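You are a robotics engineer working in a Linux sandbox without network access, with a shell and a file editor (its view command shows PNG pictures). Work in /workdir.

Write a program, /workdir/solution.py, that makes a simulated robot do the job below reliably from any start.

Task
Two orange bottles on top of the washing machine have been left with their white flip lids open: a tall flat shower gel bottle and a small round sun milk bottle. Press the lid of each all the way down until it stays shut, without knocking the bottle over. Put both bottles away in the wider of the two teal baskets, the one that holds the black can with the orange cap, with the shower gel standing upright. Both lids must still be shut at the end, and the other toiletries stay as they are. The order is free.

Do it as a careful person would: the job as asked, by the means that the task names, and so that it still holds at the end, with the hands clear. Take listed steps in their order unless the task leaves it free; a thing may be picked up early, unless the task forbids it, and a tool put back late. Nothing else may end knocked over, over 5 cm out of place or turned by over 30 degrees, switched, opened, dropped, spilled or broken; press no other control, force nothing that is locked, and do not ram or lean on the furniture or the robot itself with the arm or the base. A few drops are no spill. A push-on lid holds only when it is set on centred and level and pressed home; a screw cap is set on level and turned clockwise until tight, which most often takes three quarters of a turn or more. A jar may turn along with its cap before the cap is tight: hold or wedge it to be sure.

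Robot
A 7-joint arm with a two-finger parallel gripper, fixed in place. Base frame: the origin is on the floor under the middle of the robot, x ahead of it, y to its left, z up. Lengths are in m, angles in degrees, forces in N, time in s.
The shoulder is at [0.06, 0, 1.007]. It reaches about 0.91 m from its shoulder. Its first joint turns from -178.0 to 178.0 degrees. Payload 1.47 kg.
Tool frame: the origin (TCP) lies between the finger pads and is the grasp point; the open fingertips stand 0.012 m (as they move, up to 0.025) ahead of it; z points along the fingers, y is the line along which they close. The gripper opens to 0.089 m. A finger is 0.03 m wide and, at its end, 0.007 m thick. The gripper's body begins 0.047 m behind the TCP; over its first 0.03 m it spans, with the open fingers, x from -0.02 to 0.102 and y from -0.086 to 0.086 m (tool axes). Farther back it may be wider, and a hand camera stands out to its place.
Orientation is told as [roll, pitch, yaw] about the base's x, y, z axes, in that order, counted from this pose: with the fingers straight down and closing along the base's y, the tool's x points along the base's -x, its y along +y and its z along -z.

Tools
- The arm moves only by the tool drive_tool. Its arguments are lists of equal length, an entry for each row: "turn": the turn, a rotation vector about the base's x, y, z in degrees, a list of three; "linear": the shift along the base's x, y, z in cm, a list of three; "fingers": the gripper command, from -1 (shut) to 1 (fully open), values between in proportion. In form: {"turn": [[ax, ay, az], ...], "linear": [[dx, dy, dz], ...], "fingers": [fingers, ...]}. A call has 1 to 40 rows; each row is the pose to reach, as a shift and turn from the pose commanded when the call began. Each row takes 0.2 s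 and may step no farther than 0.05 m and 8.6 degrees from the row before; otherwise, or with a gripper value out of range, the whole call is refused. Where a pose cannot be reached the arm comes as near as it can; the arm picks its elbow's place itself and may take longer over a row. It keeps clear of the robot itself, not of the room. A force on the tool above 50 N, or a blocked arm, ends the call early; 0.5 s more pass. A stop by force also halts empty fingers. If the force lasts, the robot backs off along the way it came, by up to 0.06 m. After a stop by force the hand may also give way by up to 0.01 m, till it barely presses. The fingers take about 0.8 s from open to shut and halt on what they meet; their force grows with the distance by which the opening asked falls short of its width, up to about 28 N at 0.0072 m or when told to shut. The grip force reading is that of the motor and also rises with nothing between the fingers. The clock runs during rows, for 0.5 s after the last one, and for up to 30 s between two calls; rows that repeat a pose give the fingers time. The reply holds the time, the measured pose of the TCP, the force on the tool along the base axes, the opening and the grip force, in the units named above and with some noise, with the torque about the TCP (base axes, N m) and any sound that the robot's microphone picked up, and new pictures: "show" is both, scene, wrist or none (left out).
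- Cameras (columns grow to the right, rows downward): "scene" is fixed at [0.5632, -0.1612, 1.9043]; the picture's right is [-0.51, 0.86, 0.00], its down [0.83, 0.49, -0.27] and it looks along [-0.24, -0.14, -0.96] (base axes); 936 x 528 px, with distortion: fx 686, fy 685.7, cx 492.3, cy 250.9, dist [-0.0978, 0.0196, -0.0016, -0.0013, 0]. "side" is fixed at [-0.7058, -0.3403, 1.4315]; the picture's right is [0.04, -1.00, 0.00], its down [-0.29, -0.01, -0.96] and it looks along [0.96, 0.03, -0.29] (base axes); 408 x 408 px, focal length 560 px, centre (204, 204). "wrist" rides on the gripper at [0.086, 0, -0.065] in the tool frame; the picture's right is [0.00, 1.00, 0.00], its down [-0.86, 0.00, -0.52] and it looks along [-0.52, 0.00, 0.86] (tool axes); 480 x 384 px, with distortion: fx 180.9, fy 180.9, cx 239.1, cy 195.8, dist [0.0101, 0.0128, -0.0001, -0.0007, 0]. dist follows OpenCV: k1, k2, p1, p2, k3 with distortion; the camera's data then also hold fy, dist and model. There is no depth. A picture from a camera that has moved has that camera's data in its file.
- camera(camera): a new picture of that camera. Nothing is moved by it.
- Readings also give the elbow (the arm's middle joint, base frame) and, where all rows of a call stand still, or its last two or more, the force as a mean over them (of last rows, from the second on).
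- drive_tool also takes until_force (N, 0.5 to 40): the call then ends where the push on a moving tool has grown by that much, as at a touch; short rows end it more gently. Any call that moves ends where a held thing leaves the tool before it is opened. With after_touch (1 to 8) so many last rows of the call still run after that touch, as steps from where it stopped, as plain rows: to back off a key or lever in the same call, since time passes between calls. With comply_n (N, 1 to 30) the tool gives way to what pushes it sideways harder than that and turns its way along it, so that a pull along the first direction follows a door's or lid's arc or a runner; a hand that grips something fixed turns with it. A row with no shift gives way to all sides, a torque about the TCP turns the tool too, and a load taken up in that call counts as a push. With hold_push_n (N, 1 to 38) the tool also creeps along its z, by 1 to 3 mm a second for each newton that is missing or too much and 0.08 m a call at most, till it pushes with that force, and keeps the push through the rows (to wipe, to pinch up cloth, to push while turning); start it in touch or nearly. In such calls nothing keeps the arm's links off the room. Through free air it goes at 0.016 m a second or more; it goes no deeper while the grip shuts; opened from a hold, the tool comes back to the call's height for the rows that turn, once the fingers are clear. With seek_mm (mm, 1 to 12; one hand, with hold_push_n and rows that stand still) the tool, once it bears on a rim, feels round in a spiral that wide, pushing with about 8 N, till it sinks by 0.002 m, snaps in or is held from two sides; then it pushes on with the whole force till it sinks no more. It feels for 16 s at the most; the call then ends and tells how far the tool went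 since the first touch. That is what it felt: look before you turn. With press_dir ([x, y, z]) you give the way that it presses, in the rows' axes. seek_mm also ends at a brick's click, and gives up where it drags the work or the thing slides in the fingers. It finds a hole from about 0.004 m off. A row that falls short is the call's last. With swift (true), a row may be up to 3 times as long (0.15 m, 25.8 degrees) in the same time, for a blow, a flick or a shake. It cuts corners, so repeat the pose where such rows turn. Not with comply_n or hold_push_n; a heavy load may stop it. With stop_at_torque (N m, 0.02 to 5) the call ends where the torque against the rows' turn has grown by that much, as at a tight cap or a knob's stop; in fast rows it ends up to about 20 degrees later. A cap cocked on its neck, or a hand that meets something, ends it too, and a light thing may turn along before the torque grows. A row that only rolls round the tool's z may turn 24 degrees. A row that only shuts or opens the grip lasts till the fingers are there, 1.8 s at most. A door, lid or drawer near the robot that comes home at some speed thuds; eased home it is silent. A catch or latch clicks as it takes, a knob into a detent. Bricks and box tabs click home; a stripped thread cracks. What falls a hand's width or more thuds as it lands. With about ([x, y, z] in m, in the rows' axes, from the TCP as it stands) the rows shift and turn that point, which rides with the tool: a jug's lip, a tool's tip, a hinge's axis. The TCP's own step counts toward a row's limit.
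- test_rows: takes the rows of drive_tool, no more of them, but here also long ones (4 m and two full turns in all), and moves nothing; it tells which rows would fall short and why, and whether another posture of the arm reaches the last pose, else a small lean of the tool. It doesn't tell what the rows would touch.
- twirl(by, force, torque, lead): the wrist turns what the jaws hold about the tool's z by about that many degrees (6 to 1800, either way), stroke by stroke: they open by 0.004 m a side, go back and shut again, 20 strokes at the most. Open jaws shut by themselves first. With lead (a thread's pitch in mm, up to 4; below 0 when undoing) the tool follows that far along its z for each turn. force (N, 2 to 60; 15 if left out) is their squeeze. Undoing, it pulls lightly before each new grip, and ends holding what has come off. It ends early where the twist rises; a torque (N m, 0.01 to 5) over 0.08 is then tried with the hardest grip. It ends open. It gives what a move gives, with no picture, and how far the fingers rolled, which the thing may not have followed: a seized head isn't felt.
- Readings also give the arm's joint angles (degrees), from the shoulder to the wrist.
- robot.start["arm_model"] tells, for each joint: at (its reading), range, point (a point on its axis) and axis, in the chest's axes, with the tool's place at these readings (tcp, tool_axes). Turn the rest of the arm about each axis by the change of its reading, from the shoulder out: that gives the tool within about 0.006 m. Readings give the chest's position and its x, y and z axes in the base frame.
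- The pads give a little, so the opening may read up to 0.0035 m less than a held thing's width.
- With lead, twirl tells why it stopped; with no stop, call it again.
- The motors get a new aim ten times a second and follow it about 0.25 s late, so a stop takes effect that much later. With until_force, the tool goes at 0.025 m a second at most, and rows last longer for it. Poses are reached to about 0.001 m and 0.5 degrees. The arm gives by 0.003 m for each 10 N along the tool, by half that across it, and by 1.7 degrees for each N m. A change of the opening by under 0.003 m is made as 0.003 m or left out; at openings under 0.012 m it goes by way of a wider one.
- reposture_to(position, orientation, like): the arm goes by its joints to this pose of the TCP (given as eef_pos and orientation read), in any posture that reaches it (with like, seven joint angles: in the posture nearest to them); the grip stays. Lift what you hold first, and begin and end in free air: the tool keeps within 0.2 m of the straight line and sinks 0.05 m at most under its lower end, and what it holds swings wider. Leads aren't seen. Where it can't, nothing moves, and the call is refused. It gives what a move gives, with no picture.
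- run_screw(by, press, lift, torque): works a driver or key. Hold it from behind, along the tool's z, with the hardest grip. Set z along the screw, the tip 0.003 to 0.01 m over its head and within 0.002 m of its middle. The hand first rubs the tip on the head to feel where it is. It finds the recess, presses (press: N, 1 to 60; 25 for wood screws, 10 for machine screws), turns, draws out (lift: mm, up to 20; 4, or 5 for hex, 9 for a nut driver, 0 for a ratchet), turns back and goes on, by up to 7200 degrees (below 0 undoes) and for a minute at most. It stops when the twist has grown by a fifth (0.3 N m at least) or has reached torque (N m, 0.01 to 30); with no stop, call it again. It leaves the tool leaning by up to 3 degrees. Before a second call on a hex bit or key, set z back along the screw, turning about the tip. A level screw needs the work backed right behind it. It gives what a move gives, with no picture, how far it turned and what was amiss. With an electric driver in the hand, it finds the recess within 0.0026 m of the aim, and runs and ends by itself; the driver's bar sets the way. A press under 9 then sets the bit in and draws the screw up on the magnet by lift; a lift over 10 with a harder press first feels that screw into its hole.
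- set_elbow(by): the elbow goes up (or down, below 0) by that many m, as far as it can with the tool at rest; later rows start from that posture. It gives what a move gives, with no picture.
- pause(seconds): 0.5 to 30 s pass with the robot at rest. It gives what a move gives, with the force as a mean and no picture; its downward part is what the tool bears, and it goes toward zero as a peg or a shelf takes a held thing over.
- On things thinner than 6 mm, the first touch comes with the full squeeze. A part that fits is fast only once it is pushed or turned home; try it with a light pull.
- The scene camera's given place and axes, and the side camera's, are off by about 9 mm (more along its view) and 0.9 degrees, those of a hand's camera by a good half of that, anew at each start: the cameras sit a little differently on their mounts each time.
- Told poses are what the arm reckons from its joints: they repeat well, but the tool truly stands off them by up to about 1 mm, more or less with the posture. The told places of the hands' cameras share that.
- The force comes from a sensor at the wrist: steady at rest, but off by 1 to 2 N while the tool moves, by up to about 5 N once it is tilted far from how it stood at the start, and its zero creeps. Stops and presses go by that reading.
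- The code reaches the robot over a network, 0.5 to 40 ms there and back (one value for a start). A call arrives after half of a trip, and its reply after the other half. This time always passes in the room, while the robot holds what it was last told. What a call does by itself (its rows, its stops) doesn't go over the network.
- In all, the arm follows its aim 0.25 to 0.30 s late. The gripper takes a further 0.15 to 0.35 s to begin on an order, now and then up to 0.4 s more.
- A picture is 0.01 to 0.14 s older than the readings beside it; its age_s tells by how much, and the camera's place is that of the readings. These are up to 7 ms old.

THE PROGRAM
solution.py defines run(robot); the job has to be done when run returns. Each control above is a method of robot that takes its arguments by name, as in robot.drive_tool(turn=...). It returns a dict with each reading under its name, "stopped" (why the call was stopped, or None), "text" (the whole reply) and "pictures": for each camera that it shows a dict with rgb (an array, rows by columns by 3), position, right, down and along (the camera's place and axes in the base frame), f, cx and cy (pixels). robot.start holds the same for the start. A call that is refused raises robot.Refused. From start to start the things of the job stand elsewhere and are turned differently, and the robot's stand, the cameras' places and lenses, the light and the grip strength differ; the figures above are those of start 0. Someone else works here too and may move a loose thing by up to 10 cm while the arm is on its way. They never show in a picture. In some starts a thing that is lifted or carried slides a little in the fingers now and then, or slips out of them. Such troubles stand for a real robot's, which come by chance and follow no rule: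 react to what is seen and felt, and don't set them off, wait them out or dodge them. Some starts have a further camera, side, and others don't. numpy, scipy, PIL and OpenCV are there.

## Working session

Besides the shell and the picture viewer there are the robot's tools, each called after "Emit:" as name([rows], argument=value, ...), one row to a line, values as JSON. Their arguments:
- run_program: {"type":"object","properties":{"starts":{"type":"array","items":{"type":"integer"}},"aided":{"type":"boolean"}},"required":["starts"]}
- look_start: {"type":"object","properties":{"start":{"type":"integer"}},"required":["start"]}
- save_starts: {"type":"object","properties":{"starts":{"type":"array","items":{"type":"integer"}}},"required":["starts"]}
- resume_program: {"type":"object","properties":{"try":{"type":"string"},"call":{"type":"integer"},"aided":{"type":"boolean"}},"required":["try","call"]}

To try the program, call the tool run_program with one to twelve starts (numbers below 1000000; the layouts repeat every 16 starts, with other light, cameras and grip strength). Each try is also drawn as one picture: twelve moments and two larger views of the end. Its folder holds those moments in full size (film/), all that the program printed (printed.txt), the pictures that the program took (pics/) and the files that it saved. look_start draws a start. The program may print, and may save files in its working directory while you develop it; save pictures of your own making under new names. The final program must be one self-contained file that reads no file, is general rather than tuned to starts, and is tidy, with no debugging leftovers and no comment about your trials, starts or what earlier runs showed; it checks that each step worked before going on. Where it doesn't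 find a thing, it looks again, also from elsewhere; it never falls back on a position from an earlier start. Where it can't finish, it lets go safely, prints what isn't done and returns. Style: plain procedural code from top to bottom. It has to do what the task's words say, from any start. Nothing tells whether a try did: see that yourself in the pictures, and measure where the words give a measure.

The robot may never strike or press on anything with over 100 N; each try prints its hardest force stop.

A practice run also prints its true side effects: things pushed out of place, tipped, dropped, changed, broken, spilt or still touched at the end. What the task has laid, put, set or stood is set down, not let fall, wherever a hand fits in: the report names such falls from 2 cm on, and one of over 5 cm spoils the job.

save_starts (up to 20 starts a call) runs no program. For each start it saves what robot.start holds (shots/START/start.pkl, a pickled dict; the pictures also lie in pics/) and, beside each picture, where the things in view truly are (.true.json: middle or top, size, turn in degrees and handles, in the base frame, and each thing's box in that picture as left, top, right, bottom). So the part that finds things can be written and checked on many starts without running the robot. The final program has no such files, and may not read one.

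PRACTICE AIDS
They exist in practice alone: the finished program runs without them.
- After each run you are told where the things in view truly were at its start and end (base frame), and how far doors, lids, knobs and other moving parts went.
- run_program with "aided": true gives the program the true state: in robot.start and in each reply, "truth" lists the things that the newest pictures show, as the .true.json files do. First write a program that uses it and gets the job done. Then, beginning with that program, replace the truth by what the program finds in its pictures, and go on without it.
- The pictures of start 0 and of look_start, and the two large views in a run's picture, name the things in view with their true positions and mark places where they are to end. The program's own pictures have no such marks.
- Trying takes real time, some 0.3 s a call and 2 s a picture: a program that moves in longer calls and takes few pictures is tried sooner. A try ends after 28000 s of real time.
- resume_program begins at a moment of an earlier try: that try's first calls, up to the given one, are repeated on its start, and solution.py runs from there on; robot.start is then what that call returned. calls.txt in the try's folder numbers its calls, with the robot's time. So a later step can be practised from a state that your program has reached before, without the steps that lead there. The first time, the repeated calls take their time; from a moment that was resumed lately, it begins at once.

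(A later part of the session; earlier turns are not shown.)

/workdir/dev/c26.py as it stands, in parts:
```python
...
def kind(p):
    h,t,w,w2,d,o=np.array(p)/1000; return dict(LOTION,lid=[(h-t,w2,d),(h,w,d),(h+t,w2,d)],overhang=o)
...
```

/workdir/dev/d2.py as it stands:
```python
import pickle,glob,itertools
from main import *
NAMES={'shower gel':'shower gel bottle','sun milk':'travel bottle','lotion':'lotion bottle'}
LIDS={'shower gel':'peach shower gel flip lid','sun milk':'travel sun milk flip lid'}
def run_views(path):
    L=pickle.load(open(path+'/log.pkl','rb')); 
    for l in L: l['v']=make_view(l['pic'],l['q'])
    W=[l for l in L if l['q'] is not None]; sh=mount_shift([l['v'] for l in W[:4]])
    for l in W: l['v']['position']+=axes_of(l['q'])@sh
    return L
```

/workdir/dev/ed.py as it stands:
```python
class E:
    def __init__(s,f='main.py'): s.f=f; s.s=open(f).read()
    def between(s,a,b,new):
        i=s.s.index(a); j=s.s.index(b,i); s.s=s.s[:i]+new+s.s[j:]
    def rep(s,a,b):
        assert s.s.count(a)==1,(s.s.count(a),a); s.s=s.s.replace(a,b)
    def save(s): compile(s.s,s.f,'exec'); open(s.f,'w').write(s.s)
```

Emit:
resume_program(try="024_start1020", call=196, aided=true)

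```text
start 1020: the program ran to its end; ended at 291 s after 10 calls; force stops 0; side effects: travel on the floor; picture: runs/025_start1020/film.png
truly, at the start (base frame, m): peach shower gel flip lid middle [0.41, -0.332, 1.024], turned to 100.0 degrees (shut 0.0, open 150.0); travel sun milk flip lid middle [0.393, -0.402, 0.944], turned to 100.0 degrees (shut 0.0, open 150.0); shower gel bottle middle [0.39, -0.332, 0.931], turned -90.0 degrees; big teal basket top [0.57, -0.077, 0.856], turned -176.0 degrees; travel bottle middle [0.379, -0.416, 0.891], turned -44.0 degrees; rose body lotion pump middle [0.407, -0.222, 1.037], slid to -0.0 (shut 0.0, open 0.012); lotion bottle middle [0.413, -0.224, 0.929], turned -110.0 degrees; cedar shower gel flip lid middle [0.598, -0.153, 1.025], turned to -0.0 degrees (shut 0.0, open 150.0); mascara cap middle [0.499, -0.123, 0.949], turned -175.0 degrees; toner bottle cap middle [0.577, -0.355, 0.975], turned 162.0 degrees; face scrub tube middle [0.525, -0.163, 0.918], turned -176.0 degrees; mascara cap middle [0.48, -0.056, 0.949], turned -177.0 degrees; cedar shower gel flip lid middle [0.67, -0.345, 1.025], turned to -0.0 degrees (shut 0.0, open 150.0); mascara tube middle [0.499, -0.123, 0.896], turned -175.0 degrees; mascara cap middle [0.616, -0.366, 0.949], turned -169.0 degrees; toner bottle middle [0.577, -0.355, 0.919], turned 162.0 degrees
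truly, at the end (base frame, m): peach shower gel flip lid middle [0.593, -0.032, 1.025], turned to -0.0 degrees (shut 0.0, open 150.0); travel sun milk flip lid middle [0.303, -0.467, 0.012], turned to -0.0 degrees (shut 0.0, open 150.0); shower gel bottle middle [0.593, -0.033, 0.937], turned -143.0 degrees; big teal basket top [0.57, -0.077, 0.856], turned -176.0 degrees; travel bottle middle [0.284, -0.424, 0.017], turned 166.0 degrees; rose body lotion pump middle [0.407, -0.219, 1.037], slid to -0.0 (shut 0.0, open 0.012); lotion bottle middle [0.413, -0.222, 0.929], turned -110.0 degrees; toner bottle cap middle [0.577, -0.355, 0.975], turned 162.0 degrees; toner bottle middle [0.577, -0.355, 0.919], turned 162.0 degrees; mascara cap middle [0.616, -0.366, 0.949], turned -169.0 degrees; face scrub tube middle [0.525, -0.163, 0.918], turned -176.0 degrees; mascara cap middle [0.499, -0.123, 0.949], turned -175.0 degrees; cedar shower gel flip lid middle [0.598, -0.153, 1.025], turned to -0.0 degrees (shut 0.0, open 150.0); cotton bud box middle [0.608, -0.419, 0.921], turned -179.0 degrees; mascara tube middle [0.616, -0.366, 0.896], turned -169.0 degrees; mascara tube middle [0.499, -0.123, 0.896], turned -175.0 degrees
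truly, parts that move: peach shower gel flip lid turns from 0 (shut) to 150 (open) degrees: 100 at the start, -0 to 100.4 on the way, -0 at the end; travel sun milk flip lid turns from 0 (shut) to 150 (open) degrees: 100 at the start, -0 to 100 on the way, -0 at the end; rose body lotion pump slides from 0 (shut) to 12 (open) mm: -0 at the start, -0 to -0 on the way, -0 at the end; cedar shower gel flip lid turns from 0 (shut) to 150 (open) degrees: -0 at the start, -0 to -0 on the way, -0 at the end; cedar shower gel flip lid turns from 0 (shut) to 150 (open) degrees: -0 at the start, -0 to -0 on the way, -0 at the end; cedar shower gel flip lid turns from 0 (shut) to 150 (open) degrees: -0 at the start, -0 to -0 on the way, -0 at the end; volume conditioner flip lid turns from 0 (shut) to 150 (open) degrees: -0 at the start, -0 to -0 on the way, -0 at the end; programme dial turns from 0 (shut) to 315 (open) degrees: 0 at the start, 0 to 0 on the way, 0 at the end
285.4 [0.4217, -0.3145, 1.0305] [-0.2, -0.1, -93.4] 0.0 21.7 None ['heard: thud']
None [('travel bottle', [0.284, -0.424, 0.017], 96)]
[]
None [('travel bottle', [0.284, -0.424, 0.017], 96)]
[]
None [('travel bottle', [0.284, -0.424, 0.017], 96)]
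[]
None [('travel bottle', [0.284, -0.424, 0.017], 96)]
[]
None [('travel bottle', [0.284, -0.424, 0.017], 96)]
[]
```

```bash
cd /workdir/runs; for d in *; do if [ -f $d/printed.txt ] && grep -q -i -E "slipped|slid too|left the tool" $d/printed.txt; then t=$(grep -c TOPPLE $d/solution.py); [ "$t" = 0 ] && echo "$d: $(grep -i -E 'slipped|slid too|Not done' $d/printed.txt | cut -c1-90 | tr '\n' '|')"; fi; done; echo; ls | cut -c1-3 | uniq -c | tr '\n' ' '; echo; grep -h -B2 -A3 "left the tool" */out.txt | cut -c1-190 | head -60
```

```text
010_start8: Trouble with the shower gel: it slipped out of the fingers.|Trouble with the shower gel: it slipped out of the fingers.|
011_start15: Trouble with the shower gel: it slid too far in the fingers.|Trouble with the sun milk: it slipped out of the fingers.|Not done: the sun milk is not shut and put away.|
011_start5: Trouble with the sun milk: it slipped out of the fingers.|Not done: the sun milk is not shut and put away.|
012_start15: Trouble with the shower gel: it slid too far in the fingers.|
013_start18: Trouble with the sun milk: it slipped out of the fingers.|Trouble with the sun milk: it slipped out of the fingers.|
013_start5: Trouble with the sun milk: it slipped out of the fingers.|Not done: the sun milk is not shut and put away.|
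014_start19: Trouble with the shower gel: it slipped out of the fingers.|Trouble with the sun milk: it slipped out of the fingers.|Not done: the shower gel is not shut and put away.|Not done: the sun milk is not shut and put away.|
014_start20: Trouble with the sun milk: it slipped out of the fingers.|Not done: the sun milk is not shut and put away.|
014_start21: Trouble with the sun milk: it slipped out of the fingers.|
015_start19: Trouble with the sun milk: it slipped out of the fingers.|Not done: the sun milk is not shut and put away.|
019_start35: Trouble with the shower gel: it slipped out of the fingers.|Trouble with the shower gel: it slid too far in the fingers.|
020_start1002: Trouble with the shower gel: it slipped out of the fingers.|
023_start1002: 
024_start1019: Trouble with the shower gel: it slipped out of the fingers.|
024_start1020: Trouble with the sun milk: it slipped out of the fingers.|Not done: the sun milk is not shut and put away.|

      1 002       1 003       1 004       1 005       1 006       1 007      12 008       1 009       8 010       2 011       2 012       2 013       3 014       3 015       3 016      10 017       8 019      10 020       2 021       1 023      12 024       1 025 
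   MOVED shower gel bottle small_up 175.2 [ 0.086 -0.351  0.   ] -176.0 -173.0 0
_up 175.2 in hand [-0.003  0.     0.052] tilt 15 lean [-16.  -9.] w 0.0237 [1.2, 0.2, -0.9] [0.406, -0.598, 1.1]
   t 176.4 stopped: stopped in row 4: the held thing left the tool; the commanded pose is  ['heard: thud'] [0.4158, -0.5044, 1.1499] [0.5, -0.5, -0.1] 0.0
   MOVED shower gel bottle small_over 176.4 [-0.086  0.351  0.   ] -173.0 -176.0 0
_over 176.4 in hand [0.062 0.045 0.304] tilt 97 lean [-13.  -7.] w 0.0 [0.5, -0.5, -0.1] [0.42, -0.641, 0.868]
--
_gripped 87.7 in hand [ 0.001 -0.001  0.072] tilt 0 lean [-0. -0.] w 0.0307 [-0.4, -0.1, 0.3] [0.36, -0.424, 0.931]
_lift 89.0 in hand [ 0.001 -0.001  0.072] tilt 0 lean [-0. -0.] w 0.0307 [-0.4, 0.0, -2.4] [0.36, -0.425, 0.952]
   t 91.1 stopped: stopped in row 6: the held thing left the tool; the commanded pose is  ['heard: thud'] [0.3583, -0.4229, 1.2156] [-0.3, 0.2, 0.2] 0.0
_up 91.1 in hand [0.007 0.214 0.561] tilt 139 lean [-0. -0.] w 0.0 [-0.3, 0.2, 0.2] [0.156, -0.488, 0.654]
   t 97.0 stopped:  ['heard: thud, thud'] [0.3189, -0.5774, 1.1059] [-0.7, -0.1, 0.0] 0.0888
small psi0 5
--
  87.5   < grip 0.0336 cpu 0.0
  89.1   TRUTH moved shower gel bottle [0.359, -0.424, 0.931] -> [0.367, -0.431, 0.931] -80.0 0
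  89.1     call drive_tool stopped in row 5: the held thing left the tool; the commande [] [0.356, -0.419, 1.085] [-0.4, -0.2, 0.2] 0.0 
  89.1   ! put_away RuntimeError('it slipped out of the fingers')
  89.1  PRINT Trouble with the shower gel: it slipped out of the fingers.
  89.1  > let_go
--
 190.0   < grip 0.0340 cpu 0.0
 191.7   TRUTH moved shower gel bottle [0.368, -0.432, 0.931] -> [0.375, -0.443, 0.931] -87.0 0
 191.7     call drive_tool stopped in row 5: the held thing left the tool; the commande [] [0.3675, -0.4309, 1.1045] [-0.7, 0.0, 0.1] 0.0 
 191.7   ! put_away RuntimeError('it slipped out of the fingers')
 191.7  PRINT Trouble with the shower gel: it slipped out of the fingers.
 191.7  > let_go
--
 430.0   < grip 0.0237 cpu 0.0
 432.8   TRUTH moved travel bottle [0.353, -0.538, 0.891] -> [0.371, -0.361, 0.867] -56.0 96
 432.8     call drive_tool stopped in row 11: the held thing left the tool; the command [] [0.3816, -0.4313, 1.057] [0.1, 0.3, 0.2] 0.0 
 432.8   ! put_away RuntimeError('it slipped out of the fingers')
 432.8  PRINT Trouble with the sun milk: it slipped out of the fingers.
 432.8  > let_go
--
 260.1   TRUTH lid travel sun milk flip lid 96.3
 260.1   TRUTH moved travel bottle [0.414, -0.606, 0.892] -> [0.377, -0.52, 0.891] 143.0 0
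 260.1     call drive_tool stopped in row 18: the held thing left the tool; the command [] [0.3667, -0.4649, 1.01] [0.1, -0.4, 1.1] 0.0 
 260.1   ! put_away RuntimeError('it slipped out of the fingers')
 260.1  PRINT Trouble with the sun milk: it slipped out of the fingers.
 260.1  > let_go
--
 123.0   took 0.0322 0.0337
 125.4   TRUTH moved shower gel bottle [0.356, -0.44, 0.931] -> [0.396, -0.52, 0.874] 6.0 90
 125.4     call drive_tool stopped in row 9: the held thing left the tool; the commande [] [0.3639, -0.415, 1.1383] [0.1, 0.0, -0.3] 0.0
 125.4  PRINT Trouble with the shower gel: it slipped out of the fingers.
 126.8   TRUTH moved shower gel bottle [0.396, -0.52, 0.874] -> [0.405, -0.52, 0.868] 6.0 91
 128.0  < let_go None 
--
 279.9   took 0.0241 0.0236
 283.4   TRUTH moved travel bottle [0.324, -0.525, 0.891] -> [0.386, -0.399, 0.892] 13.0 2
 283.4     call drive_tool stopped in row 15: the held thing left the tool; the command ['heard: thud'] [0.392, -0.3749, 1.0859] [-0.1, 0.0, 0.1] 0.0
 283.4  PRINT Trouble with the sun milk: it slipped out of the fingers.
 286.0  < let_go None 
 297.9   < recognise <sun milk [ 0.3844 -0.3991] yaw 0 lid 0 tip 0 z 0.85 like 0.79 ERR [-0.6  0.9] yaw -13 tilt 0> 
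--
 128.1   took 0.0322 0.0335
 130.1   TRUTH moved shower gel bottle [0.356, -0.44, 0.931] -> [0.366, -0.424, 0.931] 86.0 0
 130.1     call drive_tool stopped in row 8: the held thing left the tool; the commande [] [0.3726, -0.405, 1.0907] [0.1, 0.3, 0.7] 0.0
 130.1  PRINT Trouble with the shower gel: it slipped out of the fingers.
 132.6  < let_go None 
```

```bash
cd /workdir/runs; ls | grep -E "^01[1-9]" | tr '\n' ' '; echo; for d in 011_start5 011_start15 013_start5 013_start18 014_start19 014_start20 014_start21 015_start19; do echo "== $d"; grep -E "TRUTH moved travel|left the tool|PRINT|TRUTH lid travel" $d/out.txt | awk '/left the tool/{f=1} {a[NR]=$0} END{for(i=1;i<=NR;i++) if(a[i]~/left the tool/){for(j=i-1;j<=i+3&&j<=NR;j++) print a[j]; print "--"}}' | sed -E 's/ +/ /g; s/call drive_tool stopped in //; s/: the held thing left the tool; the commande?//; s/TRUTH moved //; s/PRINT //' | cut -c1-130; done
```

```text
011_start15 011_start5 012_start15 012_start5 013_start18 013_start5 014_start19 014_start20 014_start21 015_start19 015_start20 015_start21 016_start0 016_start2 016_start6 017_start22 017_start23 017_start24 017_start25 017_start26 017_start27 017_start28 017_start29 017_start30 017_start31 019_start113 019_start22 019_start28 019_start32 019_start33 019_start34 019_start35 019_start36 
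== 011_start5
 260.1 travel bottle [0.414, -0.606, 0.892] -> [0.377, -0.52, 0.891] 143.0 0
 260.1 row 18 [] [0.3667, -0.4649, 1.01] [0.1, -0.4, 1.1] 0.0 
 260.1 Trouble with the sun milk: it slipped out of the fingers.
 290.9 Trouble with the sun milk: there is no room to swing its lid.
 336.8 Trouble with the sun milk: there is no room to swing its lid.
--
== 011_start15
 432.8 travel bottle [0.353, -0.538, 0.891] -> [0.371, -0.361, 0.867] -56.0 96
 432.8 row 11 [] [0.3816, -0.4313, 1.057] [0.1, 0.3, 0.2] 0.0 
 432.8 Trouble with the sun milk: it slipped out of the fingers.
 434.4 travel bottle [0.371, -0.361, 0.867] -> [0.373, -0.366, 0.867] -58.0 96
 461.1 Trouble with the sun milk: it has fallen over where the hand cannot take it.
--
== 013_start5
== 013_start18
== 014_start19

 125.4 row 9 [] [0.3639, -0.415, 1.1383] [0.1, 0.0, -0.3] 0.0
 125.4 Trouble with the shower gel: it slipped out of the fingers.
 161.0 Trouble with the shower gel: it is where the hand cannot take it.
 183.1 Trouble with the shower gel: it is where the hand cannot take it.
--
== 014_start20
== 014_start21
== 015_start19
 283.4 travel bottle [0.324, -0.525, 0.891] -> [0.386, -0.399, 0.892] 13.0 2
 283.4 row 15 ['heard: thud'] [0.392, -0.3749, 1.0859] [-0.1, 0.0, 0.1] 0.0
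 283.4 Trouble with the sun milk: it slipped out of the fingers.
 322.6 No way to go on with the sun milk: there is no room for the hand around it.
 367.0 No way to go on with the sun milk: there is no room for the hand around it.
--
```

```bash
cd /workdir/runs; for d in 013_start5 013_start18 014_start20 014_start21 015_start20 015_start21 012_start5; do echo "== $d"; cut -c1-100 $d/printed.txt | uniq; grep -A6 -B2 "slipped" $d/out.txt | grep -E "TRUTH|call|find_bottle" | sed -E 's/ +/ /g' | cut -c1-150 | head -7; done; cat /workdir/dev/c36.py | head -60
```

```text
== 013_start5
Trouble with the sun milk: it slipped out of the fingers.
Trouble with the sun milk: it is where the hand cannot take it.
Not done: the sun milk is not shut and put away.
 330.9 call drive_tool ['heard: thud, thud'] [0.3429, -0.3743, 1.127] [0.2, -0.8, 0.3] 0.04
 332.7 TRUTH moved travel bottle [0.323, -1.078, 0.017] -> [0.317, -1.163, 0.017] -82.0 96
 334.0 TRUTH moved travel bottle [0.317, -1.163, 0.017] -> [0.316, -1.158, 0.017] -82.0 96
== 013_start18
Trouble with the sun milk: it slipped out of the fingers.
 258.5 TRUTH moved travel bottle [0.332, -0.418, 0.911] -> [0.327, -0.39, 0.892] -156.0 4
 259.4 TRUTH moved travel bottle [0.327, -0.39, 0.892] -> [0.323, -0.385, 0.891] -162.0 0
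 278.4 < find_bottle <sun milk [ 0.3222 -0.3846] yaw 222 lid 0 tip 0 z 0.85 like 0.78 ERR [-0.8 0.4] yaw 24 tilt 0> 
 312.9 TRUTH moved travel bottle [0.343, -0.304, 0.992] -> [0.342, -0.292, 0.891] -158.0 0
 312.9 call drive_tool ['heard: thud'] [0.3505, -0.2729, 1.0401] [0.4, 0.2, 0.4] 0.0357
 331.2 < find_bottle <sun milk [ 0.3415 -0.2908] yaw 222 lid 0 tip 0 z 0.85 like 0.78 ERR [-0.5 0.2] yaw 20 tilt 0> cpu 10
== 014_start20
Trouble with the sun milk: it slipped out of the fingers.
Trouble with the sun milk: it is where the hand cannot take it.
Trouble with the sun milk: there is no room for the hand above it.
Not done: the sun milk is not shut and put away.
 264.1 TRUTH moved travel bottle [0.543, -0.119, 1.062] -> [0.547, -0.098, 0.897] 166.0 0
 264.1 call drive_tool ['heard: thud'] [0.5509, -0.0845, 1.1117] [0.6, -0.6, -0.6] 0.0357
 281.6 < find_bottle <sun milk [ 0.5463 -0.0972] yaw 225 lid 100 tip 0 z 0.856 like 0.74 ERR [-0.7 0.8] yaw 59 tilt 0> 
== 014_start21
Trouble with the sun milk: no free place for it shows in the basket.
Trouble with the sun milk: it slipped out of the fingers.
 464.1 TRUTH moved travel bottle [0.484, -0.183, 1.093] -> [0.478, -0.162, 0.897] 143.0 0
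 464.1 call drive_tool ['heard: thud'] [0.4918, -0.1512, 1.1427] [0.5, -0.3, -0.2] 0.0356
 480.8 < find_bottle <sun milk [ 0.4778 -0.1624] yaw 777 lid 0 tip 0 z 0.856 like 0.81 ERR [-0.2 -0.4] yaw -86 tilt 0> 
== 015_start20
Trouble with the sun milk: it no longer stands where it was seen.
== 015_start21
== 012_start5
Traceback (most recent call last):
  File "solution.py", line 1312, in run
    try: _run(_Robot(robot))
         ~~~~^^^^^^^^^^^^^^^
  File "solution.py", line 1217, in run
    done = {kind["name"]: tidy_bottle(arm, scene, kind) for kind in (GEL, MILK)}
                          ~~~~~~~~~~~^^^^^^^^^^^^^^^^^^
  File "solution.py", line 1254, in g
    try: r = f(*a, **k)
             ~^^^^^^^^^
  File "solution.py", line 1202, in tidy_bottle
    rearrange(arm, scene, bottle)
    ~~~~~~~~~^^^^^^^^^^^^^^^^^^^^
  File "solution.py", line 1254, in g
    try: r = f(*a, **k)
             ~^^^^^^^^^
  File "solution.py", line 1156, in rearrange
    grasp, end, width, way = plan_rearranging(scene, bottle)
                             ~~~~~~~~~~~~~~~~^^^^^^^^^^^^^^^
  File "solution.py", line 1254, in g
    try: r = f(*a, **k)
             ~^^^^^^^^^
  File "solution.py", line 1135, in plan_rearranging
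    for tip, yaw in grid(STANDING + LYING * (bottle["tip"] > 0), range(0, 360, 30)):
                                    ~~~~~~^~~~~~~~~~~~~~~~~~~~~
TypeError: can't multiply sequence by non-int of type 'numpy.bool'
from d2 import *; import json, main as m
from scipy import ndimage
L=run_views('../runs/012_start15'); S=[l['v'] for l in L if 'survey_basket' in l['by']][:6]
c0=np.array([0.52,-0.169]); C0=contents_of(S,dict(xy=c0,yaw=4,size=WIDE))
def truth(n):
    T={}
    for f in glob.glob(f'../shots/{n}/pics/*.true.json'):
        d=json.load(open(f)); d=d if isinstance(d,list) else d.get('things',d)
        for t in d:
            if t['name']=='shower gel bottle' and abs(t['centre'][2]-0.931)>0.002: continue
            T[t['name']]=t
    return T
def scene_of(n):
    T=truth(n); c=np.array(T['big teal basket']['top'][:2]) if 'big teal basket' in T else np.array(T['lotion bottle']['centre'][:2])+[0.157,0.147]
    wide=dict(xy=c,yaw=4,size=WIDE,contents=ndimage.shift(C0,(c-c0)/CELL,order=0))
    sc=dict(wide=wide,narrow=dict(xy=c+[0.075,-0.3],yaw=5,size=NARROW,contents=None),bottles={},stands=[],before={},placed=set(),margin=0.002)
    sc['bottles']['lotion']=dict(standing(LOTION,c+[-0.157,-0.147],TOP,0),spouts=[156,162,168])
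    for k in (GEL,MILK):
        t=T[NAMES[k['name']]]; sc['bottles'][k['name']]=dict(standing(k,t['centre'][:2],TOP,t['yaw']),lid=100)
    sc['stands']=[b['xy'] for b in sc['bottles'].values()]
    return sc
if __name__=='__main__':
  for n in range(16):
    sc=scene_of(n); out=[]
    for k in (GEL,MILK):
        b=sc['bottles'][k['name']]; room=room_in(sc,k); sw=swings_for(room,b)
        out.append(f"| {'ok' if is_at_hand(sc,b) else 'MOVE'} sw {np.round(max(sw,default=[-1,0,0]),3).tolist()}")
        out.append('press %d'%len(hand_poses(sc,b,b['yaw']+np.array([90,270]),k['hinge']+0.035,0)))
        b['lid']=0
        try:
            hold,gr=plan_grasps(sc,b); goal=plan_spot(sc,k,hold,gr); g=min(gr,key=lambda p:abs(p[5]-goal[5])); way=plan_carry(sc,k,g,goal)
            z=np.array([q[2]-hold-TOP for q in way]); out.append(f"hold {hold} n{len(gr)} turn {goal[5]-g[5]:.0f} up@{(z>0.04).argmax()} max {z.max():.2f} x{min(q[0] for q in way)-sc['wide']['xy'][0]:.2f}")
            sc['placed'].add(k['name']); sc['bottles'][k['name']]=dict(b,xy=goal[:2],z=FLOOR,yaw=goal[5])
        except RuntimeError as e: out.append(str(e))
    print(n,'%.3f'%np.linalg.norm(sc['stands'][0]-sc['stands'][1]),*out)
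```

```bash
cd /workdir/dev; python3 - <<'EOF'
from ed import E
e=E()
e.rep('''    raise LookupError("it is nowhere to be seen within reach")
''','''    scene["missed"].append(kind["name"])
    raise LookupError("it is nowhere to be seen within reach")
''')
e.rep('''    scene = dict(wide=None, narrow=None, bottles={}, stands=[], before={}, placed=set(), done=set())
''','''    scene = dict(wide=None, narrow=None, bottles={}, stands=[], before={}, missed=[],
                 placed=set(), done=set())
''')
e.rep('''            if kind["name"] not in scene["done"]:
                tidy_bottle''','''            if kind["name"] not in scene["done"] and scene["missed"].count(kind["name"]) < 2:
                tidy_bottle''')
e.save()
EOF
diff main_v6.py main.py; awk 'length>100' main.py; python3 -m pyflakes main.py 2>/dev/null; cp main.py main_v7.py; cp main.py ../solution.py
```

```text
813a814
>     scene["missed"].append(kind["name"])
1358c1359,1360
<     scene = dict(wide=None, narrow=None, bottles={}, stands=[], before={}, placed=set(), done=set())
---
>     scene = dict(wide=None, narrow=None, bottles={}, stands=[], before={}, missed=[],
>                  placed=set(), done=set())
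1363c1365
<             if kind["name"] not in scene["done"]:
---
>             if kind["name"] not in scene["done"] and scene["missed"].count(kind["name"]) < 2:
```

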